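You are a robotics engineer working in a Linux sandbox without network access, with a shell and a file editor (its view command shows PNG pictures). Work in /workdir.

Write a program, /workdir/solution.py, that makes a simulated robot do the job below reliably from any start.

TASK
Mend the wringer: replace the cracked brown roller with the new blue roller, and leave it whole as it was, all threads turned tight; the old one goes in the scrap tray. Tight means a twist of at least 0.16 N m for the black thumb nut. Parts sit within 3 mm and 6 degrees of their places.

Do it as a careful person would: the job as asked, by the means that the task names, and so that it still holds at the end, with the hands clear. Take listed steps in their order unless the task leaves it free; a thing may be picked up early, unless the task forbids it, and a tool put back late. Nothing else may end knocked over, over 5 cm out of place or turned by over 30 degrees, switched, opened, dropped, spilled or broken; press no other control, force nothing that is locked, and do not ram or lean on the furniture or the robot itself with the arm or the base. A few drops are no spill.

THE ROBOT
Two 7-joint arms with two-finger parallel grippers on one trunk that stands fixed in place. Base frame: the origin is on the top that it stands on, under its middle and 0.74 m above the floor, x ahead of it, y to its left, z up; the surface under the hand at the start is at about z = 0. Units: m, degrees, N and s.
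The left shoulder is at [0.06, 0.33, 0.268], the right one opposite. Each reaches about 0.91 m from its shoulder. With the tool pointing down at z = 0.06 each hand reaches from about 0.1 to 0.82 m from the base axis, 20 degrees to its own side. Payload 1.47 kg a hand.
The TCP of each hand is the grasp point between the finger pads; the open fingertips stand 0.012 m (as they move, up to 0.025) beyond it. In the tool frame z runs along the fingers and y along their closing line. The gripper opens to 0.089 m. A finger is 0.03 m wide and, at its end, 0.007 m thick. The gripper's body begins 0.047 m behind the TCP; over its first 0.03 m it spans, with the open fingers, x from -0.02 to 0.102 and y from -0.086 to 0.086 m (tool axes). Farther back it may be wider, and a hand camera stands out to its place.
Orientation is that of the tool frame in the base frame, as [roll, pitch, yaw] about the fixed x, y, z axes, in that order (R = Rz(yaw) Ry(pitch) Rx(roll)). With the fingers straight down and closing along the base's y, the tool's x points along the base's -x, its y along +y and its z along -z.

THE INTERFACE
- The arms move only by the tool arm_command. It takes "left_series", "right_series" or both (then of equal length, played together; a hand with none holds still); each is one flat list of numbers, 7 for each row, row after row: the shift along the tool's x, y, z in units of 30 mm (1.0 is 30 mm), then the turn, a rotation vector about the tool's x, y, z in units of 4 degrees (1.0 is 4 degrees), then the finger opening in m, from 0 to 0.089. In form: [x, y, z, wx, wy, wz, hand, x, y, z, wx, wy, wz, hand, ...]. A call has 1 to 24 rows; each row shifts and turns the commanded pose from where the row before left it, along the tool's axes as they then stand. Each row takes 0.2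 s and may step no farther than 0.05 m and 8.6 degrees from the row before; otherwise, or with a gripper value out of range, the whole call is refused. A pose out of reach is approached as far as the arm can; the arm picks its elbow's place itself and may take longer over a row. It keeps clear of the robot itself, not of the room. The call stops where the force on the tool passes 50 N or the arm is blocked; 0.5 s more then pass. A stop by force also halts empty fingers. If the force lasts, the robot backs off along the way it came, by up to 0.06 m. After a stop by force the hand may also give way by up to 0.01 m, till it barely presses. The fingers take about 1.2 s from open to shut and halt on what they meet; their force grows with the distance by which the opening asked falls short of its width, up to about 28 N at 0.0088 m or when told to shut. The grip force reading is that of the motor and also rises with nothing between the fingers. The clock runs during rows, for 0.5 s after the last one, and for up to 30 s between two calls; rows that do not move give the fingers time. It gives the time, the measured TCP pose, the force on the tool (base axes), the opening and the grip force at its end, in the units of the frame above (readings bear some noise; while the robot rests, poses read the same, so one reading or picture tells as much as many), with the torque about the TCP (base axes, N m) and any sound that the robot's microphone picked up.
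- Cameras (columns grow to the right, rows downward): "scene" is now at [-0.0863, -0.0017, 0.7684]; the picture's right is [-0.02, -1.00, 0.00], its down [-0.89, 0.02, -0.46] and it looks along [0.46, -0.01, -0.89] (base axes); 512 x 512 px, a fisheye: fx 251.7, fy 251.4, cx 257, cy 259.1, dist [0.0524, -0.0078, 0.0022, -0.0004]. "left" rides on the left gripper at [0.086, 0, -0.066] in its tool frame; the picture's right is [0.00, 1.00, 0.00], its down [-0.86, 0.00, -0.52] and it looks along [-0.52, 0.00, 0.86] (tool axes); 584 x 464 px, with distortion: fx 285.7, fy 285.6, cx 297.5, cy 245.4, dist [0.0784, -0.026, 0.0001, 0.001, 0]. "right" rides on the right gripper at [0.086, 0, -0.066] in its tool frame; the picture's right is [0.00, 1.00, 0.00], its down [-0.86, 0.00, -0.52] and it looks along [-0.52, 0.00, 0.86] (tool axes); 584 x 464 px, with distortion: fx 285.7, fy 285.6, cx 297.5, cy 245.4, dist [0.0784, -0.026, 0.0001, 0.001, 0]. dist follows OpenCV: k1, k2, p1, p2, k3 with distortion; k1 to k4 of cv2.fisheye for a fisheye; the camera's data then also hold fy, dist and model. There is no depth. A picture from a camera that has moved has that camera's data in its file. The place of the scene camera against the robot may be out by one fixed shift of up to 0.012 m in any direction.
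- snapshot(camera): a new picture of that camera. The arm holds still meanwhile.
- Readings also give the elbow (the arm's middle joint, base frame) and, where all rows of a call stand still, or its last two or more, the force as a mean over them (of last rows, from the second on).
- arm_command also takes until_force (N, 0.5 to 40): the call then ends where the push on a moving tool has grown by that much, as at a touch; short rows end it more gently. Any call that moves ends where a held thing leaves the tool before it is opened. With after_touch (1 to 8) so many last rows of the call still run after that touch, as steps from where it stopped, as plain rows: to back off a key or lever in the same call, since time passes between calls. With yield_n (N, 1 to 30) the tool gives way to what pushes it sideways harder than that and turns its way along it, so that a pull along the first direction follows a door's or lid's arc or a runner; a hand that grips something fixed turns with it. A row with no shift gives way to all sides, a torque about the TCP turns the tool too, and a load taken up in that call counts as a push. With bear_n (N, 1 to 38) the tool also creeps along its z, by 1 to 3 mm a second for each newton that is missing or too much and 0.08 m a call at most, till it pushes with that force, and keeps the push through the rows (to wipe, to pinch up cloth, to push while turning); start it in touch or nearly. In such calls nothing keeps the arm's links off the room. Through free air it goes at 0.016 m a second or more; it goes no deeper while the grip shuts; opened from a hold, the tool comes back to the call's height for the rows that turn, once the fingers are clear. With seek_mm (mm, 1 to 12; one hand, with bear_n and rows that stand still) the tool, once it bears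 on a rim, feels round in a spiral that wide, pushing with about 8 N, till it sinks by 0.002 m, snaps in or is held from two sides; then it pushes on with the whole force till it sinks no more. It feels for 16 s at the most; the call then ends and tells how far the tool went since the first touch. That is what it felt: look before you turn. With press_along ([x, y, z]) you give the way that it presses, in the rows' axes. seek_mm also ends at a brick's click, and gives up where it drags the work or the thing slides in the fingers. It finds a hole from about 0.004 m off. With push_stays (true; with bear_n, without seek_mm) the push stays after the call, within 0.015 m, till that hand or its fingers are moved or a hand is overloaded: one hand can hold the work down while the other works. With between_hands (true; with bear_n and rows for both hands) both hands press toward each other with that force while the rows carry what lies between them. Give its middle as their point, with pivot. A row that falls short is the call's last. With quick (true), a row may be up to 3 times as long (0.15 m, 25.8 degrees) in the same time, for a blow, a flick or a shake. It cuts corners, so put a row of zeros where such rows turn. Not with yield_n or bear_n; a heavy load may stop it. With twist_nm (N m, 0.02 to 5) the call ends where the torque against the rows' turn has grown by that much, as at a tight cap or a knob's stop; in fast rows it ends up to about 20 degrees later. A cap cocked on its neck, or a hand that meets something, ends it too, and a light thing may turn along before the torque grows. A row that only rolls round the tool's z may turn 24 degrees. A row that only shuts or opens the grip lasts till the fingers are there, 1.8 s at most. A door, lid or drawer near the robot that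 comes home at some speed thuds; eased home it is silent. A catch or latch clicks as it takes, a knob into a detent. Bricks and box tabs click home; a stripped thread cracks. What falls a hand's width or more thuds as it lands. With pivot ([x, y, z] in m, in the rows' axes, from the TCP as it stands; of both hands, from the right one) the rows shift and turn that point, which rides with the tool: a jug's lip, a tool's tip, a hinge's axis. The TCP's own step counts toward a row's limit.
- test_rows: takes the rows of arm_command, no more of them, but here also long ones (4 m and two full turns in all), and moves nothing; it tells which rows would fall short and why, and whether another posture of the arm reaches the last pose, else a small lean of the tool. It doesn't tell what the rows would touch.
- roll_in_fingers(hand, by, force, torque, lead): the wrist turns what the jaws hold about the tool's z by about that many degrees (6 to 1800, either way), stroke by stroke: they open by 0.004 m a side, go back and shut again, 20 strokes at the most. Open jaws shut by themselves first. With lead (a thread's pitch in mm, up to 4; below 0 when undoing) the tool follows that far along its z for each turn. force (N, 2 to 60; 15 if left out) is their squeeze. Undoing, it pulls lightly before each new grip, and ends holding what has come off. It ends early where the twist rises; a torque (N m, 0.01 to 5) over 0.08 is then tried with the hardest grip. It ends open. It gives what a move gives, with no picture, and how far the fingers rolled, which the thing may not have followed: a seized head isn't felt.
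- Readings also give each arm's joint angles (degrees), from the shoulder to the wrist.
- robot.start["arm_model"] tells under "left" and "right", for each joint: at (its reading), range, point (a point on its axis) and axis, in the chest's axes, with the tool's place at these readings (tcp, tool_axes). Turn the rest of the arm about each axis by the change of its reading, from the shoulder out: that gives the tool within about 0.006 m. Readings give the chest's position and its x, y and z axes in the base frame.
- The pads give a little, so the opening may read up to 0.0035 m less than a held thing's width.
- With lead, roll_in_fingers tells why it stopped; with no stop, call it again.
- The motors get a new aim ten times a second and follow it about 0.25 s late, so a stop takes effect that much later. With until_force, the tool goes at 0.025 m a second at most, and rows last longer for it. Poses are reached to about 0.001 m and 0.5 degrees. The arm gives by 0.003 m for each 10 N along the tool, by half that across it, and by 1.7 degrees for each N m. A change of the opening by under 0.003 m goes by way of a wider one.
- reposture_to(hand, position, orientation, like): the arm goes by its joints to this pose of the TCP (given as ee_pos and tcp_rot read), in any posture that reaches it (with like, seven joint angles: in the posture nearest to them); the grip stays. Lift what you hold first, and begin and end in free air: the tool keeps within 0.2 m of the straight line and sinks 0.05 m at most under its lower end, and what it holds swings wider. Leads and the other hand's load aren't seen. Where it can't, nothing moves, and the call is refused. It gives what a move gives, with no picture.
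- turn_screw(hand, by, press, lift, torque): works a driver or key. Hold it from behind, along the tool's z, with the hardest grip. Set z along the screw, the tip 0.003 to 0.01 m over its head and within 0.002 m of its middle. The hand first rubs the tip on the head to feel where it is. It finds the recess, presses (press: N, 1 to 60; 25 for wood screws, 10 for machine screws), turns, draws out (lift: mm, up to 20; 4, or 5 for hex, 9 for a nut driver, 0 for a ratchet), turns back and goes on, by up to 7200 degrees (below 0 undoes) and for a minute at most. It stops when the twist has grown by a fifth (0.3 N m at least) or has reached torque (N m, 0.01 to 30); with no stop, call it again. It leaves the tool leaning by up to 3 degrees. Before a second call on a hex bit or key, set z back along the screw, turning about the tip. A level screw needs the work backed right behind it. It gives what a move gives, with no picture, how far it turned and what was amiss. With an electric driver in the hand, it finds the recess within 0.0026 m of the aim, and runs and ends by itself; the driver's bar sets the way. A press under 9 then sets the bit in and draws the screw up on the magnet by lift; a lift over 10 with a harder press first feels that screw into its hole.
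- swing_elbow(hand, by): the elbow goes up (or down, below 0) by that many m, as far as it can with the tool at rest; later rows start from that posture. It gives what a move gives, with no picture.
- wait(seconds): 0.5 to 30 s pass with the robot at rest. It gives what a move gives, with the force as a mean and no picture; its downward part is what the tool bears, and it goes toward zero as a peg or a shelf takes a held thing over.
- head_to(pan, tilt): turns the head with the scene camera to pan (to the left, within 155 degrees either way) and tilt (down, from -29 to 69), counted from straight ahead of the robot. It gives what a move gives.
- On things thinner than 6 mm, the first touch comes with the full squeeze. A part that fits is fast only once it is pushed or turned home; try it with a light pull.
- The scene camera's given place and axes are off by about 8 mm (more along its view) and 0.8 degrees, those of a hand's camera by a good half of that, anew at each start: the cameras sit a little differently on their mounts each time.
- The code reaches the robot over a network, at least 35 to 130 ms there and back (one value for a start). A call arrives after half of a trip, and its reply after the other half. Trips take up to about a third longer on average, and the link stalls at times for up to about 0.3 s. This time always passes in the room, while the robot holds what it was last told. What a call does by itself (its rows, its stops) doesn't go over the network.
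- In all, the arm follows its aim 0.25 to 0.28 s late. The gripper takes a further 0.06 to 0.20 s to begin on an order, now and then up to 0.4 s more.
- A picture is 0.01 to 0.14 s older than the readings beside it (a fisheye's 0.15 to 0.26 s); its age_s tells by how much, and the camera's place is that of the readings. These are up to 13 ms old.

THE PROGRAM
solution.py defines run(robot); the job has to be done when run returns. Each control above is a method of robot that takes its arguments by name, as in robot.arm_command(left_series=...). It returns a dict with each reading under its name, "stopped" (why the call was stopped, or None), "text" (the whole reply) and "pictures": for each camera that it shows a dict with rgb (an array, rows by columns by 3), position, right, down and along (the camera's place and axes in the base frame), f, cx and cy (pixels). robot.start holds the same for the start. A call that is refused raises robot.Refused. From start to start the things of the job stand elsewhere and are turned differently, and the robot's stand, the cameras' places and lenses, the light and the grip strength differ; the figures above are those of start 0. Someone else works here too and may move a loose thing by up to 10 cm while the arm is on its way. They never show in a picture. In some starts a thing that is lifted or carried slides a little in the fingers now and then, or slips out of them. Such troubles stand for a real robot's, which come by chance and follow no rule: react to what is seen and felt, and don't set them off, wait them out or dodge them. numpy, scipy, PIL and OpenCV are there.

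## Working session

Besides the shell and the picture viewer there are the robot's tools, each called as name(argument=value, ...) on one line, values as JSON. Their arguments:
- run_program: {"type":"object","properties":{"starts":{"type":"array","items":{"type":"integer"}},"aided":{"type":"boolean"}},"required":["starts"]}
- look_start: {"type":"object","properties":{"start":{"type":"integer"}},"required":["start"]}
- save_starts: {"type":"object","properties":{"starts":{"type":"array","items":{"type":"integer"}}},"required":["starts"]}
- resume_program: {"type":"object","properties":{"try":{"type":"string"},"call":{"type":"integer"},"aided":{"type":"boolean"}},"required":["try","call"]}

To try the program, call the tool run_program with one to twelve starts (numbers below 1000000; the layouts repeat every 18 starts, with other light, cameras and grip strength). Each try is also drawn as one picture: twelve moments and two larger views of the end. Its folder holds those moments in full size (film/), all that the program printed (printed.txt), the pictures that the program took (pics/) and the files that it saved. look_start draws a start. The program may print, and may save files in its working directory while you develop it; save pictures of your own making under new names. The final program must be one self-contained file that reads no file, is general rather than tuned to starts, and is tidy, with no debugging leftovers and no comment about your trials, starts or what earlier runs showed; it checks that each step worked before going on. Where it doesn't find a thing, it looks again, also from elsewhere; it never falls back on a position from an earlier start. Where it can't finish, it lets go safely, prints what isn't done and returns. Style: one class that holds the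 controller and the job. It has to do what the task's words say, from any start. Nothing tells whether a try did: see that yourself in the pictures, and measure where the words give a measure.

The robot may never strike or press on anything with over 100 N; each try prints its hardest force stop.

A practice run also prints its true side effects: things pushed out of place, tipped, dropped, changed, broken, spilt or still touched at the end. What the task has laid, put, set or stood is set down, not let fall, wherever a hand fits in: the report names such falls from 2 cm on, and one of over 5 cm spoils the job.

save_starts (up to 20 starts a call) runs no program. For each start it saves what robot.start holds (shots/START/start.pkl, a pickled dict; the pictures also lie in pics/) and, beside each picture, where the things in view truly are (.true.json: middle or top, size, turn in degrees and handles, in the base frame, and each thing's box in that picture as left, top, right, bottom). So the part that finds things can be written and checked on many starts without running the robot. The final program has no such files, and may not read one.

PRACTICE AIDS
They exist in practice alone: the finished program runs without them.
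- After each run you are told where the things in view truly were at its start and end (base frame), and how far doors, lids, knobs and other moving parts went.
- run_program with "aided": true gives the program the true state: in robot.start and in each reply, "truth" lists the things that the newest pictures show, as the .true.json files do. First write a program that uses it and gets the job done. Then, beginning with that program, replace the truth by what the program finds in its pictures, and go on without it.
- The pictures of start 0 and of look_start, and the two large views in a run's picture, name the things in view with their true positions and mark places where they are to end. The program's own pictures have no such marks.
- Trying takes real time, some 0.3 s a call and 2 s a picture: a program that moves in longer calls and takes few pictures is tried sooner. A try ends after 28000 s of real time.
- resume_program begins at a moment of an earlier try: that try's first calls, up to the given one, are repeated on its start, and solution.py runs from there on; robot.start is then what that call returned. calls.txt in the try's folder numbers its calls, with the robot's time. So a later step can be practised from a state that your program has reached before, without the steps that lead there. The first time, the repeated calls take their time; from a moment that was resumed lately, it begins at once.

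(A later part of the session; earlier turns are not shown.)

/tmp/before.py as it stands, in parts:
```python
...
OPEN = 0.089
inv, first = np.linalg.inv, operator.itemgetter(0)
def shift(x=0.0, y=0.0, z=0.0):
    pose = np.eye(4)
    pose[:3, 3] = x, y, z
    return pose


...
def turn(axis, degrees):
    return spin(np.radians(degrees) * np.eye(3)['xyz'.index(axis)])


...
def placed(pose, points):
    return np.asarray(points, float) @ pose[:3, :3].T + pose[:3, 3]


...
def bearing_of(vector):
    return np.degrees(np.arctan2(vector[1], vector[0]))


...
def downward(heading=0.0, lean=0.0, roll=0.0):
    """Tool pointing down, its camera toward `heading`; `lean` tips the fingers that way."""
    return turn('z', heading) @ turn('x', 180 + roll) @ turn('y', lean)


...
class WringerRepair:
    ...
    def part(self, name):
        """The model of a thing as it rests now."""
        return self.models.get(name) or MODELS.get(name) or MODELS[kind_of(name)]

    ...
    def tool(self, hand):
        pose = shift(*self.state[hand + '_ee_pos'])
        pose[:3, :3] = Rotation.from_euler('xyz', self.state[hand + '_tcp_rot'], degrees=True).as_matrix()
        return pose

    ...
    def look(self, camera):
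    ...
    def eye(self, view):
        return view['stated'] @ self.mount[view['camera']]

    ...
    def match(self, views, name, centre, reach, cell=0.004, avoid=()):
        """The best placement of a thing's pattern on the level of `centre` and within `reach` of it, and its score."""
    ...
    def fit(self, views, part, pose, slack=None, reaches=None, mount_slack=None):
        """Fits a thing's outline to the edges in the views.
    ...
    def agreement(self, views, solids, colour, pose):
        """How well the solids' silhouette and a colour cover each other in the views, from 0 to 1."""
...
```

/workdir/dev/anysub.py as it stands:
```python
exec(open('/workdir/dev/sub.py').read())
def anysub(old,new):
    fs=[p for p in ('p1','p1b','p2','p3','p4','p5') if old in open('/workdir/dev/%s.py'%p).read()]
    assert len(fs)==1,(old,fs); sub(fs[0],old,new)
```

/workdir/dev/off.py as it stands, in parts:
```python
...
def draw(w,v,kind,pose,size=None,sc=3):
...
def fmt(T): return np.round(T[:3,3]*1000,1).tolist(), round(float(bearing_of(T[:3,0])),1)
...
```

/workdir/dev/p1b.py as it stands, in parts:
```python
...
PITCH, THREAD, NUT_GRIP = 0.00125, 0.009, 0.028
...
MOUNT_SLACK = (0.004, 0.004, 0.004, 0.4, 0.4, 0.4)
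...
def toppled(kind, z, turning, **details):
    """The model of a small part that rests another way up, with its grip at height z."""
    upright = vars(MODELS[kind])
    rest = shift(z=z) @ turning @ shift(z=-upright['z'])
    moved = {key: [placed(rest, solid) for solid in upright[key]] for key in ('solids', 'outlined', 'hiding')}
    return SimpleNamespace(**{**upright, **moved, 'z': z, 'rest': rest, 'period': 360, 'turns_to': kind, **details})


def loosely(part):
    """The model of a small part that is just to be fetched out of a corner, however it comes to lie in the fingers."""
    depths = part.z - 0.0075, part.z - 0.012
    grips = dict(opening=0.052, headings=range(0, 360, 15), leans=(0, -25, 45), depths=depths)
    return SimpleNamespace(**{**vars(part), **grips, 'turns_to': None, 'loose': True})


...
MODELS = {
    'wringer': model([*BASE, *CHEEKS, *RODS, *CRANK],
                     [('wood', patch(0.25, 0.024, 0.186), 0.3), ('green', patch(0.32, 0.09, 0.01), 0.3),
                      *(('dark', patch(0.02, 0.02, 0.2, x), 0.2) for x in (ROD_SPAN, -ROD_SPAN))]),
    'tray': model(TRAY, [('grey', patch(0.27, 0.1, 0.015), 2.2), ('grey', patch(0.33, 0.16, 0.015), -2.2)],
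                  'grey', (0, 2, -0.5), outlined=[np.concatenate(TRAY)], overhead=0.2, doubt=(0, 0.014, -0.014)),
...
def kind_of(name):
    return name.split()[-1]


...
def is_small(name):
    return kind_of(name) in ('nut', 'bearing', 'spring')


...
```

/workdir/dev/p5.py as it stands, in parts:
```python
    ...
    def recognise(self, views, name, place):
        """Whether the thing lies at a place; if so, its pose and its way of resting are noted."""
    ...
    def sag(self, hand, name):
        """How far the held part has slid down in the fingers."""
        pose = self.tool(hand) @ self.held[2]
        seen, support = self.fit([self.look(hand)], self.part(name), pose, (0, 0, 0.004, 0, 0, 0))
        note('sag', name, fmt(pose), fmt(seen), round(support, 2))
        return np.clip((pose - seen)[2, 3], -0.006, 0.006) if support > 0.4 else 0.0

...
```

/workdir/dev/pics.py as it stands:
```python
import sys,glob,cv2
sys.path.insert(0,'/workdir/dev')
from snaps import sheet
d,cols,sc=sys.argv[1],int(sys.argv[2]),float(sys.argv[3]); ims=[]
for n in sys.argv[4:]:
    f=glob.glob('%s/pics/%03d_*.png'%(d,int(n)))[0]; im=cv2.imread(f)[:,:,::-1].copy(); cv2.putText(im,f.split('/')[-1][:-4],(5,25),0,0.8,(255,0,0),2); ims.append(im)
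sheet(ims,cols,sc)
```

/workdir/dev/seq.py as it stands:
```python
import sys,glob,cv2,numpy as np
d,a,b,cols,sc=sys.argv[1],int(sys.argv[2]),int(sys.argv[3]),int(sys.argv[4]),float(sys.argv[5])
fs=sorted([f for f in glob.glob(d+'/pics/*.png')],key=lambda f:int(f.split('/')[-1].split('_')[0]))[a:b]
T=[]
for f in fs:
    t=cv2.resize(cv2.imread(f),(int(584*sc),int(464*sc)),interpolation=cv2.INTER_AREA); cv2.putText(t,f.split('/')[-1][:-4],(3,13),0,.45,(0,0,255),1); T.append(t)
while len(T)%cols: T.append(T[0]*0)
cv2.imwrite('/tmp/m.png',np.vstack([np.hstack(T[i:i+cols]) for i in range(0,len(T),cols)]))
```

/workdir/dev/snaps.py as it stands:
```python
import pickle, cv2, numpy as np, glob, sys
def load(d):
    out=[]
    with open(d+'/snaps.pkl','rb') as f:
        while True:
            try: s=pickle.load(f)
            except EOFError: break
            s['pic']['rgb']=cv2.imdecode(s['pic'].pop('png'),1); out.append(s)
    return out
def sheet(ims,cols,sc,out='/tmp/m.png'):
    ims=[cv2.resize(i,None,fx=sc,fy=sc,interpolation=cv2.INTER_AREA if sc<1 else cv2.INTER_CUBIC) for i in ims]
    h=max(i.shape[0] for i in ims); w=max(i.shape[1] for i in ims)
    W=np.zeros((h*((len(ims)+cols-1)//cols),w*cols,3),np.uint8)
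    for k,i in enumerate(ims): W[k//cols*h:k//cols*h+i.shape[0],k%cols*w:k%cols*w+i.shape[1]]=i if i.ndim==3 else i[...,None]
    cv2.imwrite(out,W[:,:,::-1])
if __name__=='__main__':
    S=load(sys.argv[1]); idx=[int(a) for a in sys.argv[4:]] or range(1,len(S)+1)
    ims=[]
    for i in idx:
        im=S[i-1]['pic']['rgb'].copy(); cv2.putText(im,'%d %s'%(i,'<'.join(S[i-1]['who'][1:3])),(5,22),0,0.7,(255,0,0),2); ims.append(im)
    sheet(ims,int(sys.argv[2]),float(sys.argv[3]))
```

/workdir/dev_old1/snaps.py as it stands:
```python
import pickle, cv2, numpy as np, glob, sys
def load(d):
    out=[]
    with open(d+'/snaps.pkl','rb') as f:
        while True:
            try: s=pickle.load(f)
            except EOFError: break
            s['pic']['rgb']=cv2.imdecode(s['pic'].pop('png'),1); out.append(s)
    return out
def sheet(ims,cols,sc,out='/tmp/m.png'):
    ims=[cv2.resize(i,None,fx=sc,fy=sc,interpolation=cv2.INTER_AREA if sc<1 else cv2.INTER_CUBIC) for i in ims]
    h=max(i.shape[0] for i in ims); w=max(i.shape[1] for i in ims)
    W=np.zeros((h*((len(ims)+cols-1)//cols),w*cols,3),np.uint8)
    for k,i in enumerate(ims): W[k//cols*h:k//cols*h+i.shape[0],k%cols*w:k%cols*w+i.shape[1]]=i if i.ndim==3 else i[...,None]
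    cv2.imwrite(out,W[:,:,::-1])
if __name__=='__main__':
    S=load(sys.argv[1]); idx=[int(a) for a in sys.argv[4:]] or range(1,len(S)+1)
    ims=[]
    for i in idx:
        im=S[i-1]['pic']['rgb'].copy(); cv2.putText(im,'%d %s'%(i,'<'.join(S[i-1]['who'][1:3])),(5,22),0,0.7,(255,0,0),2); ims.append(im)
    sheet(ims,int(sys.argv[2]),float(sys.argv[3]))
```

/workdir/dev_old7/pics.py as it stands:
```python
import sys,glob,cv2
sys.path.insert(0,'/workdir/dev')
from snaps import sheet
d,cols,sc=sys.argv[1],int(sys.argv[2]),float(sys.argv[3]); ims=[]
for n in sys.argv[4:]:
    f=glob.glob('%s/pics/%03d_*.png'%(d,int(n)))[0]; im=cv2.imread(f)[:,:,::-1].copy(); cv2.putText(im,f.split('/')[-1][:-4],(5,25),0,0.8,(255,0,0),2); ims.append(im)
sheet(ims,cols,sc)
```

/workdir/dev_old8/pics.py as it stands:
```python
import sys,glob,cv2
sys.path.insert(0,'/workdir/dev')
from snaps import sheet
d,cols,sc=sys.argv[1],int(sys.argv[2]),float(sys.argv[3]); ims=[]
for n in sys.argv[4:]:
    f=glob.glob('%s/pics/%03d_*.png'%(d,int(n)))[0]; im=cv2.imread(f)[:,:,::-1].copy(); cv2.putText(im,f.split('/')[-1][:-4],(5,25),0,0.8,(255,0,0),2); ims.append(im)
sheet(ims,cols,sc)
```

View /tmp/m.png

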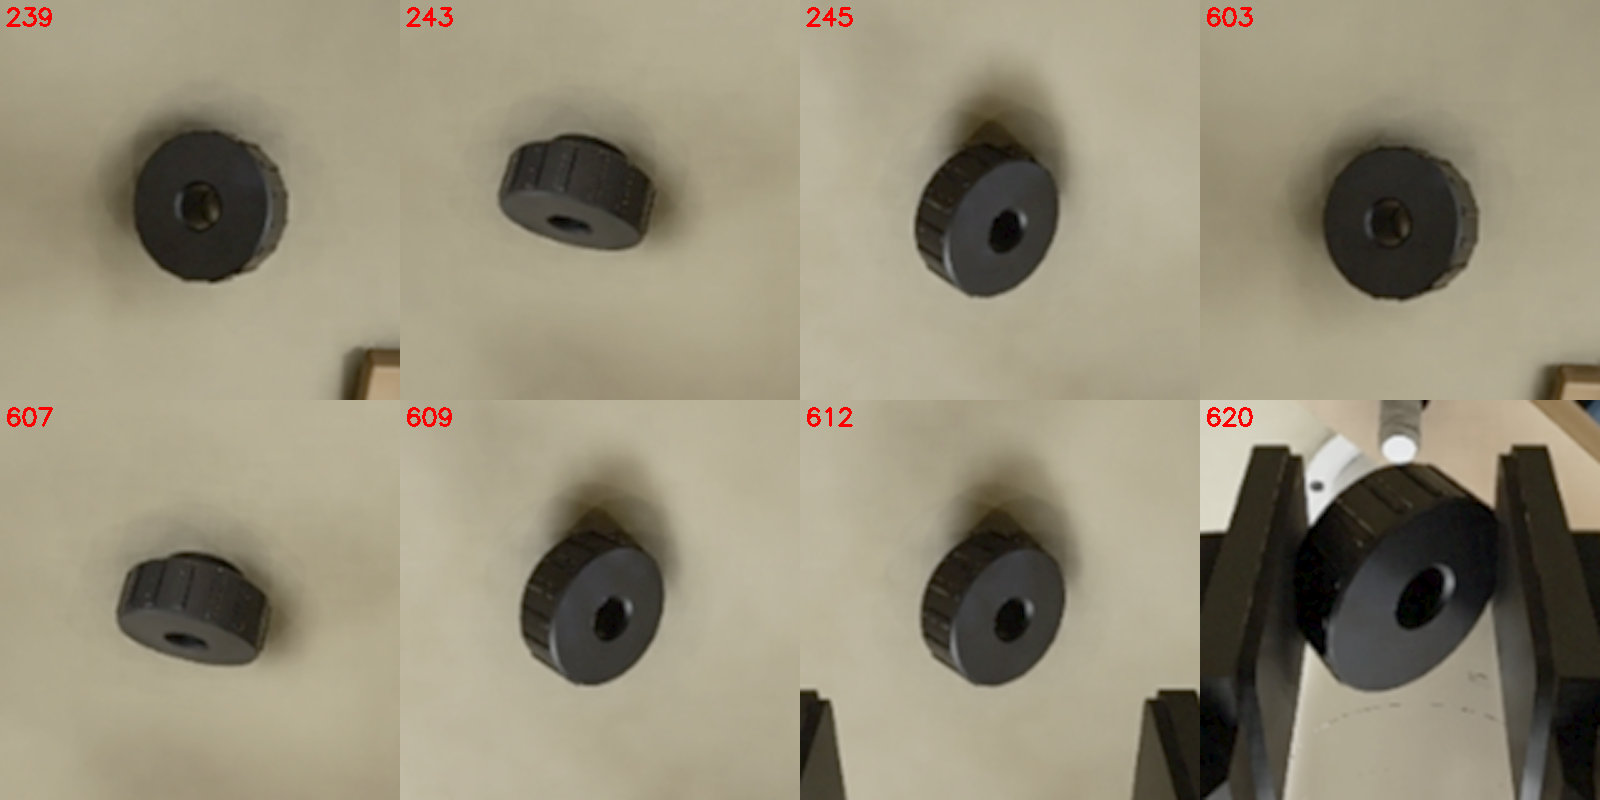

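```bash
cd /workdir && grep -h "^# sag" runs/0{19,2,3}*/log.txt | awk '{print $NF}' | sort -n | uniq -c | head -20; grep -h "^# sag" runs/0{19,2,3}*/log.txt | wc -l; grep "^# sag" runs/0{19,2,3}*/log.txt | awk '$NF<0.8' | cut -c1-200; cat dev/t34.py; cat dev/res_tail.py; cat dev/devrun.py | head -60
```

```text
      1 0.58
      1 0.7
      2 0.73
      1 0.75
      2 0.76
      1 0.78
      2 0.79
      2 0.8
      1 0.81
      1 0.83
      2 0.84
      1 0.85
      1 0.86
      3 0.87
      2 0.88
      3 0.89
      3 0.9
      2 0.91
      3 0.92
      8 0.94
124
runs/019_start23/log.txt:# sag far nut ([294.9, -128.9, 216.2], 105.0) ([294.9, -128.9, 215.5], 105.0) 0.78
runs/019_start50/log.txt:# sag far nut ([194.9, 171.4, 215.5], -120.0) ([194.9, 171.4, 215.5], -120.0) 0.79
runs/019_start52/log.txt:# sag far nut ([295.8, -130.7, 216.5], 105.1) ([295.8, -130.7, 215.3], 105.1) 0.7
runs/020_start205/log.txt:# sag far nut ([244.5, -79.7, 217.3], 45.0) ([244.5, -79.7, 216.5], 45.0) 0.75
runs/022_start220/log.txt:# sag near nut ([244.8, 170.5, 215.2], 105.0) ([244.8, 170.5, 214.7], 105.0) 0.58
runs/022_start221/log.txt:# sag far nut ([293.2, -130.4, 215.6], 104.8) ([293.2, -130.4, 215.5], 104.8) 0.76
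runs/027_start259/log.txt:# sag far nut ([243.1, -80.1, 217.2], 45.3) ([243.1, -80.1, 215.9], 45.3) 0.79
runs/027_start263/log.txt:# sag far nut ([294.8, 70.2, 217.1], -150.1) ([294.8, 70.2, 216.7], -150.1) 0.76
runs/031_start326/log.txt:# sag far nut ([293.4, 168.4, 216.9], 120.1) ([293.4, 168.4, 217.6], 120.1) 0.73
runs/031_start334/log.txt:# sag far nut ([194.5, 169.1, 216.5], 90.0) ([194.5, 169.1, 215.2], 90.0) 0.73
exec(open('/workdir/dev/off.py').read())
import re
from multiprocessing import Pool
def job(d):
    w,view,r=opened(d); L=open(d+'/log.txt').read().split('\n'); out=[d]; seen=set(); last=[]
    global note
    for l in L:
        if l.startswith('  snap'): last=(last+[int(l.split()[1])])[-3:]
        m=re.match(r"# recognise (.*?) \(\[(.*?), (.*?), .*?\], (.*?)\) \[\('(.*?)', \(\[(.*?), (.*?), .*?\], .*?\), \(?([0-9.]+)\)?, \(?([0-9.]+)",l)
        if not m or (m[5],float(m[8])+float(m[9])>1.1) in seen and 'tray' not in m[1] or len(out)>10: continue
        seen.add((m[5],float(m[8])+float(m[9])>1.1))
        V=[view(n) for n in last]; w.models={k:MODELS[[n for n in MODELS if MODELS[n].z==x.z and MODELS[n].period==x.period and kind_of(n)==kind_of(k)][0]] for k,x in w.models.items() if is_small(k) and 0}
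        got=[]; note=lambda *a: got.append(a)
        pl,sc=w.match(V,m[1],np.array([float(m[2]),float(m[3]),0])/1000,0.03,0.002 if is_small(m[1]) else 0.004)
        ok=w.recognise(V,m[1],pl); f=got[0][3][0]
        out.append('%s %s %.2f %.2f+%.2f(%s+%s) d%.1f'%(f[0],'' if ok else 'NO',sc,f[2],f[3],m[8],m[9],np.hypot(f[1][0][0]-float(m[6]),f[1][0][1]-float(m[7]))))
    return '; '.join(out)
with Pool(2) as p:
    for t in p.imap(job,['runs/'+a for a in sys.argv[1:]]): print(t,flush=True)
def run(robot):
    import traceback, sys, copy
    sys.path.insert(0, '/workdir/dev')
    from snaps import load
    old = _pickle.load(open(RUN + '/start.pkl', 'rb')); S = load(RUN)
    robot = _Spy(robot); now = robot.start; robot.start = dict(old)
    w = WringerRepair(robot); robot.w = w
    class Fake:
        def snapshot(s, camera): return dict(pictures={camera: s.pic})
    fake = Fake(); w.robot = fake; V = []
    for s in S[:8]:
        fake.pic = s['pic']; w.state = s['state']; V.append(w.look(s['camera']))
    w.poses = {k: S[9]['mem']['poses'][k] for k in ('wringer', 'tray', 'new roller')}; w.chart(V)
    s = load(MEM)[SNAP - 1]
    w.__dict__.update({k: copy.deepcopy(x) for k, x in s['mem'].items() if x is not None})
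    w.ground = np.float32(cv2.imdecode(s['ground'], 0)) / 500
    def same(m, k): return [x for n, x in MODELS.items() if kind_of(n) == kind_of(k) and len(x.solids) == len(m.solids) and np.allclose(x.solids[0], m.solids[0])][0]
    w.models = {k: same(m, k) for k, m in w.models.items() if is_small(k)}
    w.robot = robot; w.state = now; robot.last = now
    try:
        STEPS(w)
        w.withdraw()
        print('done', w.state['time'])
    except Exception as e:
        log(traceback.format_exc()); print('FAILED', repr(e), w.state['time'])
    w.look('scene')


def fmt(T): return np.round(T[:3, 3] * 1000, 1).tolist(), round(float(bearing_of(T[:3, 0])), 1)
def note(*a): log('#', *[str(x).replace('np.float32', '').replace('np.float64', '') for x in a])
def run(robot):
    import traceback
    robot = _Spy(robot); w = WringerRepair(robot); robot.w = w
    try:
        w.mend()
        print('done', w.state['time'])
    except Exception as e:
        log(traceback.format_exc()); print('FAILED', repr(e), w.state['time'])
    w.look('scene')
```

```bash
cd /workdir && python3 - <<'E'
exec(open('/workdir/dev/anysub.py').read())
anysub("""MODELS['lying nut'] = toppled('nut', 0.0152, turn('y', 90))
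""","""MODELS['tilted nut'] = toppled('nut', 0.0148, turn('y', 46.5), turn_leans=(-23, 23), handicap=0.1)
MODELS['lying nut'] = toppled('nut', 0.0152, turn('y', 90))
""")
E
cat > dev/offclean.py <<'E'
exec(open('/workdir/dev/off.py').read())
import json
def opened_clean(d,centre):
    class R:
        class Refused(Exception): pass
        start=pickle.load(open('/workdir/runs/031_start339/start.pkl','rb'))
        def snapshot(s,camera): return dict(pictures={camera:s.pic})
    r=R(); w=WringerRepair(r)
    files={int(f.split('/')[-1].split('_')[0]):f for f in glob.glob(d+'/pics/*.json') if '/000_' not in f and 'true' not in f}
    p=r.start['pictures']['left']; cam=np.eye(4); cam[:3]=np.transpose([p[k] for k in('right','down','along','position')]); M=inv(w.tool('left'))@cam
    def view(n,width=OPEN):
        f=files[n]; j=json.load(open(f)); j['rgb']=cv2.imread(f[:-4]+'png')[:,:,::-1].copy(); c=f.split('_')[-1][:-5]; r.pic=j
        cam=np.eye(4); cam[:3]=np.transpose([j[k] for k in('right','down','along','position')]); T=cam@inv(M)
        w.state={c+'_ee_pos':T[:3,3],c+'_tcp_rot':Rotation.from_matrix(T[:3,:3]).as_euler('xyz',degrees=True),c+'_grip_width':width}
        v=w.look(c); v['tool']=T; return v
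    N=sorted(files); [view(n) for n in N[:8]]
    V=[view(n) for n in N[9:17]]; pose=shift(centre[0],centre[1]-.15,.1865); sl=(0.01,0.01,0.001,0,0,0)
    pose,_=w.fit(V[:4],MODELS['nut'],pose,sl,(20,16,10,5,3,3),MOUNT_SLACK); pose,s=w.fit(V,MODELS['nut'],pose,sl,(10,5,3,3),MOUNT_SLACK); w.calibrated.add(V[0]['camera']); print(fmt(pose),s)
    w.poses={'wringer':shift(*centre)@turn('z',-90),'tray':shift(centre[0]+.07,centre[1]-.35)}
    return w,view,N
E
cat > dev/t49.py <<'E'
exec(open('/workdir/dev/offclean.py').read())
w,view,N=opened_clean('runs/032_start370',(.195,.32))
for ns in ((239,243,245),(603,607,609),(661,665,667),(672,675,677)):
    V=[view(n) for n in ns]; c=np.mean([v['tool'][:3,3] for v in V],0); c[2]=0
    pl,sc=w.match(V,'near nut',c,0.11,0.002); print(sc, w.recognise(V,'near nut',pl))
    if ns[0]==603: sheet([draw(w,v,'tilted nut',w.poses['near nut'],120) for v in V],3,1)
for n in (620,690):
    v=view(n,0.0304); pose=v['tool']@inv(shift(z=NUT_GRIP-0.001)@downward()); seen,s=w.fit([v],MODELS['nut'],pose,(0,0,0.004,0,0,0)); print(n,fmt(pose),fmt(seen),s,w.agreement([v],MODELS['nut'].solids,'dark',seen))
E
python3 dev/t49.py
```

```text
([195.8, 169.1, 186.2], 0.0) 0.90449786
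# recognise near nut ([385.4, 535.0, 0.0], 0.0) [('tilted nut', ([384.6, 533.4, 0.0], -39.2), (0.7), (0.86)), ('nut', ([383.9, 534.1, 0.0], 0.0), (0.59), (0.82))]
1.1545766592025757 True
# recognise near nut ([384.1, 535.7, 0.0], 0.0) [('tilted nut', ([384.5, 533.4, 0.0], -46.4), (0.71), (0.86)), ('nut', ([384.2, 534.3, 0.0], -39.2), (0.57), (0.83))]
1.153760701417923 True
# recognise near nut ([404.7, 431.6, 0.0], 0.0) [('nut', ([405.3, 431.4, 0.0], -46.4), (0.95), (0.91)), ('tilted nut', ([403.7, 432.4, 0.0], 134.6), (0.53), (0.81))]
1.1346520483493805 True
# recognise near nut ([406.5, 432.0, 0.0], 0.0) [('nut', ([405.3, 431.4, 0.0], -46.4), (0.92), (0.91)), ('tilted nut', ([405.8, 431.8, 0.0], 73.9), (0.65), (0.81))]
1.1405799984931946 True
620 ([197.0, 467.5, 216.7], 45.2) ([197.0, 467.5, 221.1], 45.2) 0.22222318 0.8793753365643511
690 ([197.4, 469.8, 218.6], 60.0) ([197.4, 469.8, 218.0], 60.0) 0.46934995 0.7103825136612022
```

View /tmp/m.png

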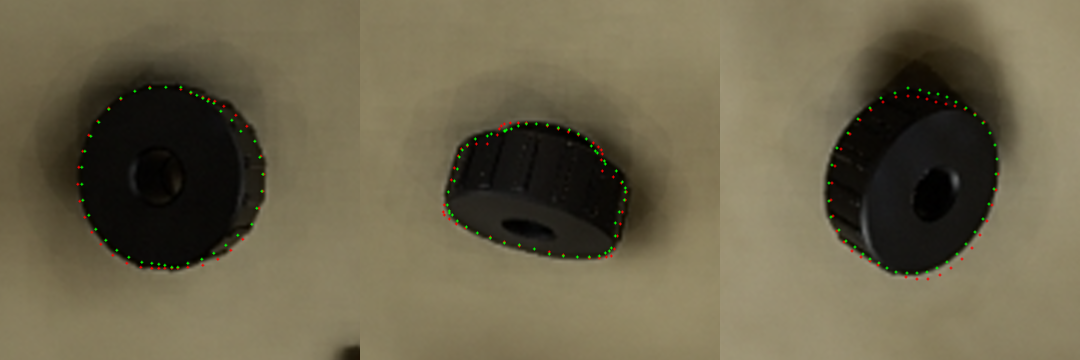

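```bash
cd /workdir && cat > dev/t50.py <<'E'
exec(open('/workdir/dev/offclean.py').read())
w,view,N=opened_clean('runs/032_start370',(.195,.32))
for ns in ((239,243,245),(603,607,609)):
    V=[view(n) for n in ns]; out=[]
    for yaw in range(-100,1,20):
        p=shift(.3845,.5334,0)@turn('z',yaw)@MODELS['tilted nut'].rest
        p,s=w.fit(V,MODELS['nut'],p,(.005,.005,.005,15,15,0),(12,8,5,3,3,3,3))
        ax=p[:3,2]; out.append((round(float(s),2),round(np.degrees(np.arccos(ax[2])),1),round(bearing_of(ax),1),np.round(placed(p,[0,0,.0115])*1000,1), round(1000*min(placed(p,x)[:,2].min() for x in MODELS['nut'].solids[:1]),1),round(1000*placed(p,MODELS['nut'].solids[1])[:,2].min(),1)))
    for o in out: print(*o)
sheet([draw(w,v,'nut',p,100,5) for v in V],3,1)
E
python3 dev/t50.py
```

```text
([195.8, 169.1, 186.2], 0.0) 0.90449786
0.8 39.8 -52.3 [384.2 533.7  13.7] -0.3 -1.2
0.82 40.1 -51.4 [384.2 533.7  13.7] -0.3 -1.2
0.81 40.2 -50.8 [384.2 533.7  13.8] -0.2 -1.1
0.76 39.9 -48.9 [384.2 533.6  13.8] -0.1 -1.1
0.77 40.0 -48.1 [384.2 533.6  13.8] -0.2 -1.1
0.58 40.3 -11.0 [384.8 533.3  14.5] 0.5 -0.4
0.82 39.4 -51.6 [384.2 533.8  13.5] -0.4 -1.4
0.82 40.0 -51.1 [384.2 533.8  13.5] -0.5 -1.4
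0.81 39.6 -50.4 [384.2 533.8  13.5] -0.4 -1.4
0.83 39.7 -49.5 [384.2 533.8  13.6] -0.3 -1.3
0.81 39.7 -49.0 [384.2 533.8  13.5] -0.4 -1.4
0.63 45.2 -20.8 [384.6 533.4  14. ] -0.6 -0.8
```

View /tmp/m.png

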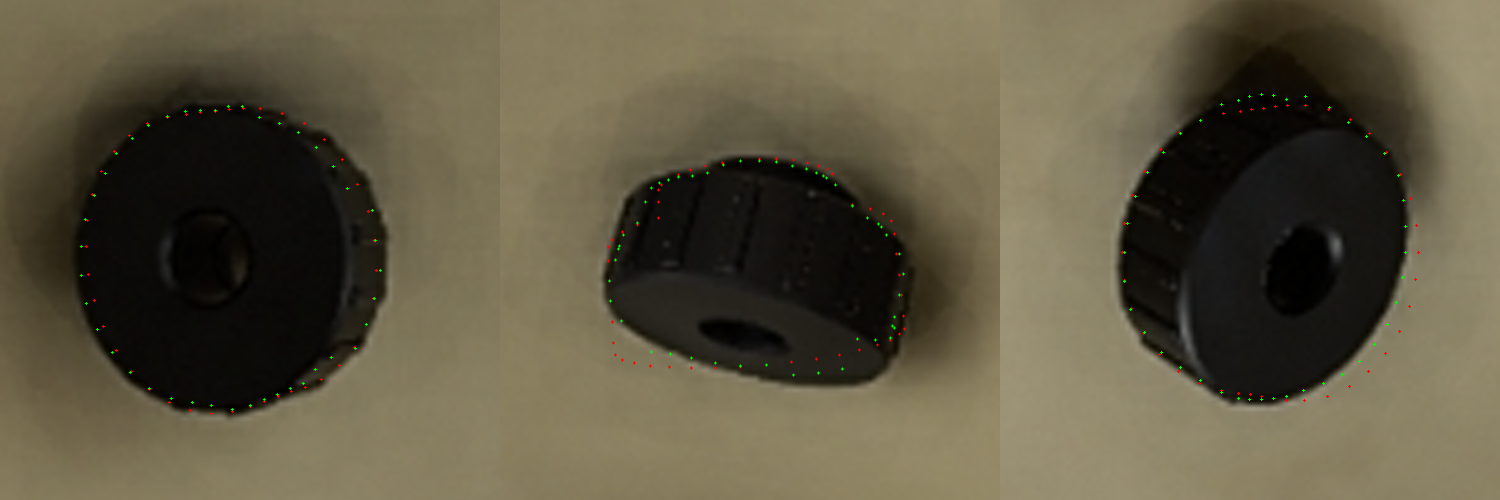

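```bash
cd /workdir && python3 - <<'E'
exec(open('/workdir/dev/anysub.py').read())
anysub("toppled('nut', 0.0148, turn('y', 46.5), turn_leans=(-23, 23), handicap=0.1)","toppled('nut', 0.0138, turn('y', 40), turn_leans=(-20, 20), handicap=0.05)")
anysub('''"""How far the held part has slid down in the fingers."""''','''"""How far the held part has slid down in the fingers; None if it does not sit square between them."""''')
anysub("if support > 0.4 else 0.0","if support > 0.4 else None")
anysub("""        if kind_of(name) == 'nut':
            put = shift(z=self.sag(hand, name)) @ put
""","""        sag = self.sag(hand, name) if kind_of(name) == 'nut' else 0.0
        if sag is None:
            return False
        put = shift(z=sag) @ put
""")
E
python3 dev/t49.py; python3 dev/pics.py runs/032_start363 3 1 509 539 570 607 637 671; awk '$1>=428 && $1<=650' runs/032_start363/calls.txt | awk '{printf "%s %s %s; ", $1,$2,substr($4,1,4)}'
```

```text
([195.8, 169.1, 186.2], 0.0) 0.90449786
# recognise near nut ([385.4, 535.0, 0.0], 0.0) [('tilted nut', ([384.2, 533.7, 0.0], -52.3), (0.8), (0.88)), ('nut', ([383.9, 534.1, 0.0], 0.0), (0.59), (0.82))]
1.1545766592025757 True
# recognise near nut ([384.1, 535.7, 0.0], 0.0) [('tilted nut', ([384.2, 533.7, 0.0], -50.3), (0.81), (0.88)), ('nut', ([384.2, 534.3, 0.0], -52.3), (0.55), (0.83))]
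1.153760701417923 True
# recognise near nut ([404.7, 431.6, 0.0], 0.0) [('nut', ([405.3, 431.4, 0.0], -50.3), (0.96), (0.91)), ('tilted nut', ([405.6, 430.6, 0.0], -47.4), (0.63), (0.81))]
1.1346520483493805 True
# recognise near nut ([406.5, 432.0, 0.0], 0.0) [('nut', ([405.3, 431.4, 0.0], -50.3), (0.91), (0.91)), ('tilted nut', ([405.9, 431.0, 0.0], -21.1), (0.78), (0.83))]
1.1405799984931946 True
620 ([197.0, 467.5, 216.7], 45.2) ([197.0, 467.5, 221.1], 45.2) 0.22222318 0.8793753365643511
690 ([197.4, 469.8, 218.6], 60.0) ([197.4, 469.8, 218.0], 60.0) 0.46934995 0.7103825136612022
428 911.6 snap; 429 917.3 arm_; 430 920.7 arm_; 431 920.8 snap; 432 925.8 arm_; 433 925.9 snap; 434 936.7 arm_; 435 941.7 arm_; 436 941.8 snap; 437 947.3 arm_; 438 950.7 arm_; 439 950.8 snap; 440 955.8 arm_; 441 955.9 snap; 442 967.9 arm_; 443 970.4 repo; 444 971.2 arm_; 445 976.8 arm_; 446 980.8 arm_; 447 983.3 arm_; 448 985.9 repo; 449 987.5 arm_; 450 993.9 arm_; 451 997.6 arm_; 452 1001.8 test; 453 1003.8 arm_; 454 1005.3 repo; 455 1007.4 arm_; 456 1007.5 snap; 457 1008.4 arm_; 458 1009.2 arm_; 459 1012.2 arm_; 460 1013.0 arm_; 461 1014.4 arm_; 462 1016.5 arm_; 463 1021.4 arm_; 464 1021.5 snap; 465 1027.2 arm_; 466 1030.6 arm_; 467 1030.7 snap; 468 1035.7 arm_; 469 1035.8 snap; 470 1047.5 arm_; 471 1049.9 repo; 472 1050.7 arm_; 473 1057.0 arm_; 474 1061.1 arm_; 475 1063.6 arm_; 476 1066.2 repo; 477 1067.8 arm_; 478 1074.1 arm_; 479 1077.8 arm_; 480 1081.4 test; 481 1083.2 arm_; 482 1084.8 repo; 483 1086.9 arm_; 484 1087.0 snap; 485 1087.9 arm_; 486 1088.7 arm_; 487 1089.6 arm_; 488 1090.4 arm_; 489 1093.6 arm_; 490 1094.4 arm_; 491 1096.0 arm_; 492 1098.9 arm_; 493 1103.9 arm_; 494 1104.0 snap; 495 1109.7 arm_; 496 1113.1 arm_; 497 1113.2 snap; 498 1118.2 arm_; 499 1118.3 snap; 500 1131.1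 arm_; 501 1133.6 repo; 502 1134.4 arm_; 503 1140.8 arm_; 504 1144.8 arm_; 505 1147.3 arm_; 506 1149.8 repo; 507 1151.4 arm_; 508 1158.3 arm_; 509 1162.0 arm_; 510 1167.9 test; 511 1169.8 arm_; 512 1171.2 repo; 513 1173.4 arm_; 514 1173.5 snap; 515 1174.4 arm_; 516 1175.2 arm_; 517 1176.1 arm_; 518 1178.9 arm_; 519 1179.7 arm_; 520 1180.5 arm_; 521 1181.4 arm_; 522 1182.2 arm_; 523 1183.6 arm_; 524 1185.9 arm_; 525 1188.3 arm_; 526 1189.5 arm_; 527 1191.0 arm_; 528 1193.7 arm_; 529 1198.6 arm_; 530 1198.7 snap; 531 1204.3 arm_; 532 1207.8 arm_; 533 1207.9 snap; 534 1212.8 arm_; 535 1212.9 snap; 536 1224.7 arm_; 537 1227.0 repo; 538 1227.8 arm_; 539 1234.2 arm_; 540 1238.6 arm_; 541 1241.3 arm_; 542 1244.2 repo; 543 1245.8 arm_; 544 1252.2 arm_; 545 1255.2 arm_; 546 1261.0 test; 547 1262.8 arm_; 548 1264.2 repo; 549 1266.2 arm_; 550 1266.4 snap; 551 1267.2 arm_; 552 1268.1 arm_; 553 1271.2 arm_; 554 1272.0 arm_; 555 1273.4 arm_; 556 1275.7 arm_; 557 1280.6 arm_; 558 1280.7 snap; 559 1286.3 arm_; 560 1289.8 arm_; 561 1289.9 snap; 562 1294.8 arm_; 563 1294.9 snap; 564 1308.1 arm_; 565 1310.4 repo; 566 1311.3 arm_; 567 1317.7 arm_; 568 1322.1 arm_; 569 1324.6 arm_; 570 1326.9 repo; 571 1327.7 arm_; 572 1334.1 arm_; 573 1337.1 arm_; 574 1343.7 test; 575 1345.6 arm_; 576 1347.0 repo; 577 1349.0 arm_; 578 1349.1 snap; 579 1350.0 arm_; 580 1350.8 arm_; 581 1351.7 arm_; 582 1352.5 arm_; 583 1355.5 arm_; 584 1356.3 arm_; 585 1357.1 arm_; 586 1358.0 arm_; 587 1358.8 arm_; 588 1360.2 arm_; 589 1363.1 arm_; 590 1365.4 arm_; 591 1366.6 arm_; 592 1368.1 arm_; 593 1370.8 arm_; 594 1375.7 arm_; 595 1375.8 snap; 596 1381.4 arm_; 597 1386.8 arm_; 598 1388.8 arm_; 599 1388.9 snap; 600 1393.9 arm_; 601 1394.0 snap; 602 1407.3 arm_; 603 1409.7 repo; 604 1410.5 arm_; 605 1416.9 arm_; 606 1420.7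 arm_; 607 1423.0 test; 608 1424.9 arm_; 609 1427.3 repo; 610 1429.3 arm_; 611 1429.5 snap; 612 1430.3 arm_; 613 1433.2 arm_; 614 1434.0 arm_; 615 1434.8 arm_; 616 1435.6 arm_; 617 1436.5 arm_; 618 1437.9 arm_; 619 1443.4 arm_; 620 1448.9 arm_; 621 1451.8 arm_; 622 1454.2 arm_; 623 1455.2 arm_; 624 1456.6 arm_; 625 1458.6 arm_; 626 1461.7 repo; 627 1462.5 arm_; 628 1468.9 arm_; 629 1472.3 arm_; 630 1477.2 arm_; 631 1477.3 snap; 632 1483.0 arm_; 633 1486.4 arm_; 634 1486.5 snap; 635 1491.5 arm_; 636 1491.6 snap; 637 1502.5 test; 638 1502.7 test; 639 1502.9 test; 640 1504.9 arm_; 641 1508.5 repo; 642 1510.5 arm_; 643 1510.6 snap; 644 1511.5 arm_; 645 1514.6 arm_; 646 1515.4 arm_; 647 1516.2 arm_; 648 1517.0 arm_; 649 1517.9 arm_; 650 1519.3 arm_; 
```

View /tmp/m.png

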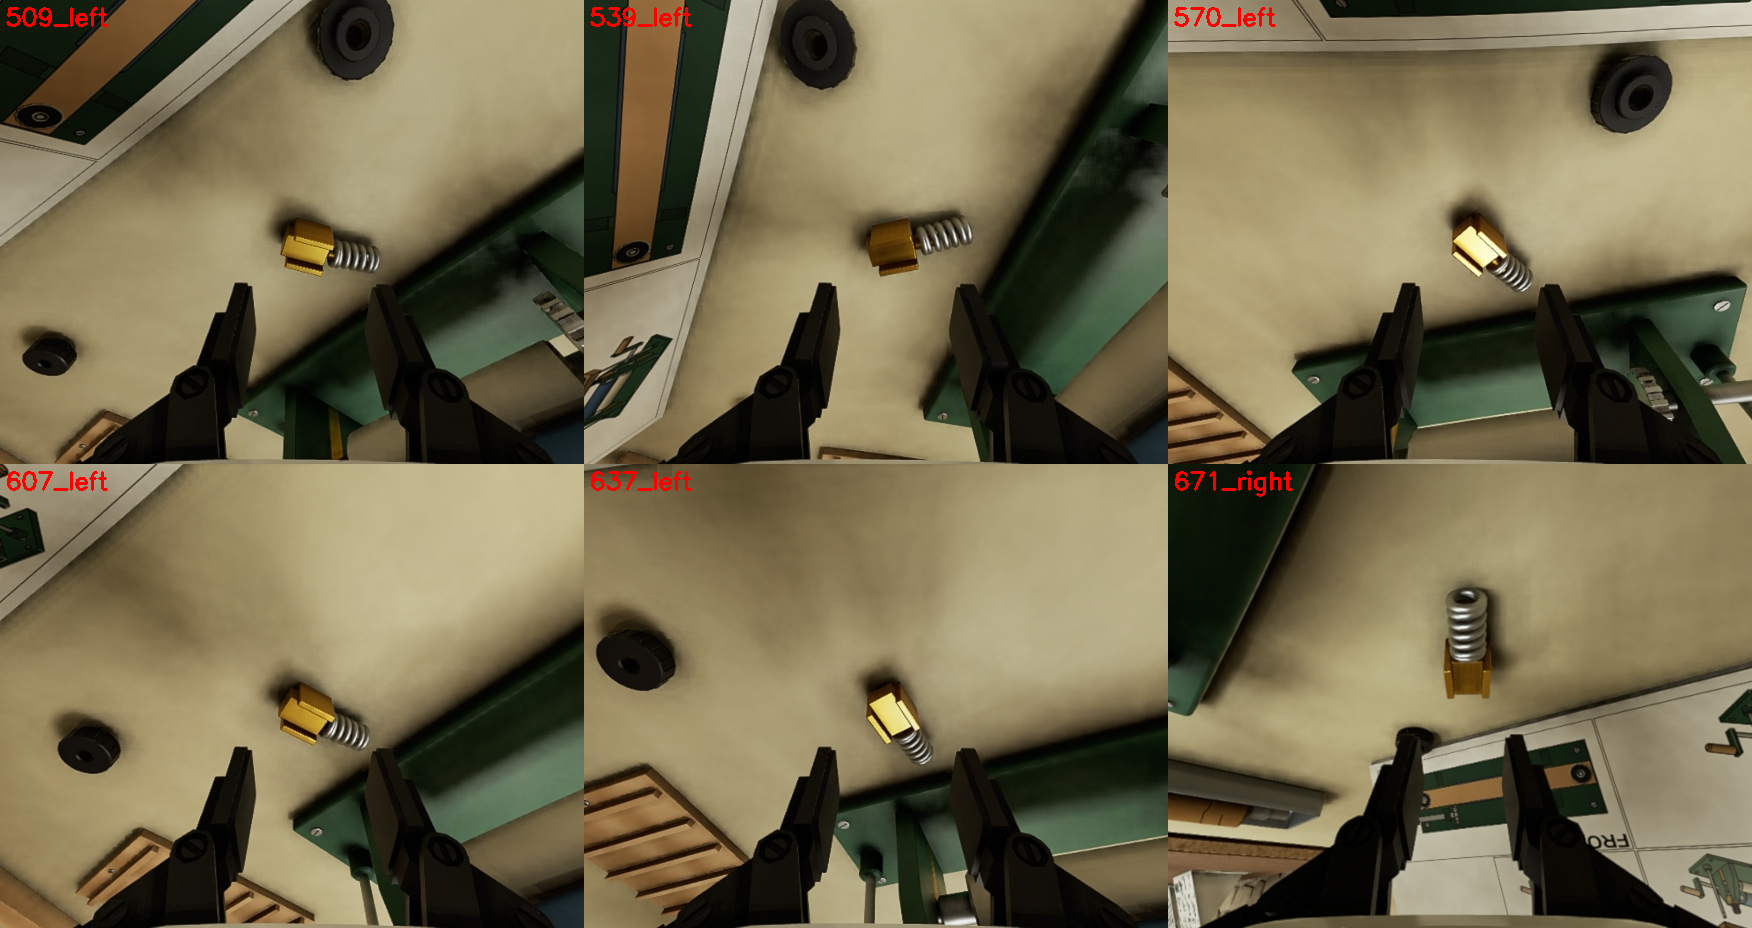

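```bash
cd /workdir && python3 - <<'E'
exec(open('/workdir/dev/anysub.py').read())
anysub("""    depths = part.z - 0.0075, part.z - 0.012
    grips = dict(opening=0.052, headings=range(0, 360, 15), leans=(0, -25, 45), depths=depths)
""","""    points = np.concatenate(part.solids)
    headings = [heading for heading in range(0, 360, 15) if np.abs(points @ turn('z', heading)[:3, 1]).max() < 0.03]
    grips = dict(opening=0.052, headings=headings, leans=(0, -25, 45), depths=(part.z - 0.0075, part.z - 0.012))
""")
E
cat > dev/t51.py <<'E'
exec(open('/workdir/dev/offclean.py').read())
for k in MODELS:
    if is_small(k): print(k, loosely(MODELS[k]).headings)
w,view,N=opened_clean('runs/032_start363',(.295,-.03))
print(N)
def at(ns,name,reach=.11):
    V=[view(n) for n in ns]; c=np.mean([v['tool'][:3,3] for v in V],0); c[2]=0
    pl,sc=w.match(V,name,c,reach,0.002 if is_small(name) else .004); print(name,sc, w.recognise(V,name,pl))
at((488,491,493),'far bearing'); at((742,745,747),'bar'); at((827,830,832),'near nut')
E
python3 dev/t51.py; cat dev/hook.py; python3 dev/seq.py runs/032_start363 24 50 9 0.3; cp /tmp/m.png /tmp/a.png;  python3 dev/seq.py runs/032_start363 116 140 9 0.3; python3 -c "
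import cv2,numpy as np
cv2.imwrite('/tmp/m.png',np.vstack([cv2.imread('/tmp/a.png'),cv2.imread('/tmp/m.png')]))"; grep -n snapshot runs/032_start370/calls.txt | sed -n 66,76p
```

```text
nut [0, 15, 30, 45, 60, 75, 90, 105, 120, 135, 150, 165, 180, 195, 210, 225, 240, 255, 270, 285, 300, 315, 330, 345]
bearing [0, 15, 30, 45, 60, 75, 90, 105, 120, 135, 150, 165, 180, 195, 210, 225, 240, 255, 270, 285, 300, 315, 330, 345]
spring [0, 15, 30, 45, 60, 75, 90, 105, 120, 135, 150, 165, 180, 195, 210, 225, 240, 255, 270, 285, 300, 315, 330, 345]
tilted nut [0, 15, 30, 45, 60, 75, 90, 105, 120, 135, 150, 165, 180, 195, 210, 225, 240, 255, 270, 285, 300, 315, 330, 345]
lying nut [0, 15, 30, 45, 60, 75, 90, 105, 120, 135, 150, 165, 180, 195, 210, 225, 240, 255, 270, 285, 300, 315, 330, 345]
upturned nut [0, 15, 30, 45, 60, 75, 90, 105, 120, 135, 150, 165, 180, 195, 210, 225, 240, 255, 270, 285, 300, 315, 330, 345]
lying bearing [0, 15, 30, 150, 165, 180, 195, 210, 330, 345]
edgewise bearing [0, 15, 30, 150, 165, 180, 195, 210, 330, 345]
lying spring [0, 15, 30, 45, 60, 75, 90, 105, 120, 135, 150, 165, 180, 195, 210, 225, 240, 255, 270, 285, 300, 315, 330, 345]
([294.2, -180.9, 186.1], 0.0) 0.89214164
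[12, 15, 17, 20, 22, 24, 27, 29, 31, 37, 39, 42, 44, 53, 55, 58, 60, 66, 68, 71, 73, 80, 82, 85, 87, 153, 157, 159, 167, 171, 173, 316, 319, 321, 352, 355, 357, 366, 369, 372, 377, 404, 407, 409, 412, 415, 417, 421, 433, 443, 447, 449, 452, 455, 457, 461, 471, 474, 476, 479, 483, 485, 488, 491, 493, 509, 518, 521, 523, 539, 549, 552, 554, 570, 586, 590, 592, 607, 616, 619, 621, 637, 654, 658, 660, 671, 691, 695, 697, 704, 719, 733, 736, 738, 742, 745, 747, 750, 753, 756, 758, 763, 818, 822, 824, 827, 830, 832, 835, 843, 887, 889, 891, 893, 900, 903, 907, 917, 934, 938, 940, 943, 957, 961, 963, 966, 970, 1032, 1034, 1036, 1038, 1045, 1048, 1050]
# recognise far bearing ([431.3, -42.4, 0.0], 0.0) [('lying bearing', ([431.6, -42.3, 0.0], -153.5), (0.87), (0.85)), ('edgewise bearing', ([431.6, -42.3, 0.0], -152.5), (0.85), (0.85))]
far bearing 1.65494105219841 True
# recognise bar ([510.0, 387.5, 0.0], 150.0) [('bar', ([508.0, 389.4, 0.0], 149.6), (0.73), (0.89))]
bar 0.8893901705741882 True
# recognise near nut ([507.3, 171.7, 0.0], 0.0) [('nut', ([507.6, 170.8, 0.0], 0.0), (0.85), (0.86)), ('tilted nut', ([508.3, 171.0, 0.0], 27.3), (0.68), (0.81))]
near nut 1.1660842299461365 True


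import pickle as _pickle, time as _time
_LOG = open('log.txt', 'w')
def log(*a):
    print(*a, file=_LOG, flush=True)
class _Spy:
    def __init__(s, robot):
        s._r = robot; s.start = robot.start; s.Refused = robot.Refused; s.n = 0; s.meta = []; s.truth = None; s.last = robot.start
        _pickle.dump(robot.start, open('start.pkl', 'wb'))
    def __getattr__(s, name):
        import sys
        def call(**kw):
            f = sys._getframe(1); who = []
            while f and len(who) < 4 and f.f_code.co_name != 'run':
                if f.f_code.co_name not in ('send', 'move', '<lambda>', '<genexpr>', '<listcomp>'): who.append(f.f_code.co_name)
                f = f.f_back
            try: r = getattr(s._r, name)(**kw)
            except s.Refused as e:
                log('REFUSED', name, who, str(e)[:200]); raise
            h = kw.get('hand') or kw.get('camera') or ('left' if 'left_series' in kw else 'right')
            if 'left_ee_pos' in r: s.last = r
            if name == 'snapshot':
                s.n += 1; s.truth = r.get('truth')
                pic = dict(r['pictures'][h]); pic['png'] = cv2.imencode('.png', pic.pop('rgb'))[1]
                with open('snaps.pkl', 'ab') as out:
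                    _pickle.dump(dict(n=s.n, who=who, camera=h, pic=pic, mem={k: getattr(getattr(s, '__dict__').get('w'), k, None) for k in ('mount', 'correction', 'poses', 'calibrated', 'seated', 'held', 'opening', 'hands', 'models', 'misses')}, ground=cv2.imencode('.png', np.uint8(np.round(s.w.ground * 500)))[1], state=dict({k: v for k, v in s.last.items() if k not in ('pictures', 'text', 'arm_model')}, truth=s.truth)), out)
                log('  snap', s.n, h, '<'.join(who))
                if s.truth and h != 'scene' and who[-1] != 'look' and who[1] not in ('survey', 'circle'):
                    p = np.array(s.last[h + '_ee_pos'])
                    near = sorted([t for t in s.truth if 'centre' in t and t['name'][:5] not in ('white', 'leafl')], key=lambda t: np.linalg.norm((t['centre'] - p)[:2]))[:2]
                    log('  true', [(t['name'][-7:], t['centre'], t['yaw'], t['tilt']) for t in near])
            elif name == 'test_rows':
                log('  test', '<'.join(who[:2]), r['text'][:150].replace('\n', ' '))
            elif h in ('left', 'right'):
                log('%6.1f' % r['time'], h[0], '<'.join(who[:3]), r[h + '_ee_pos'], r[h + '_tcp_rot'], 'F', r[h + '_contact_force'], 'T', r[h + '_ft_torque'], 'w', r[h + '_grip_width'], r[h + '_finger_force'],
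                    np.round(r[h + '_joint angles']).astype(int).tolist(), (r['stopped'] or '')[20:70], r.get('sound', ''))
            return r
        return call
539:539 1012.7 s snapshot
542:542 1021.8 s snapshot
544:544 1026.7 s snapshot
549:549 1037.1 s snapshot
552:552 1047.1 s snapshot
554:554 1052.1 s snapshot
557:557 1059.2 s snapshot
565:565 1071.5 s snapshot
589:589 1102.6 s snapshot
592:592 1111.7 s snapshot
594:594 1116.7 s snapshot
```

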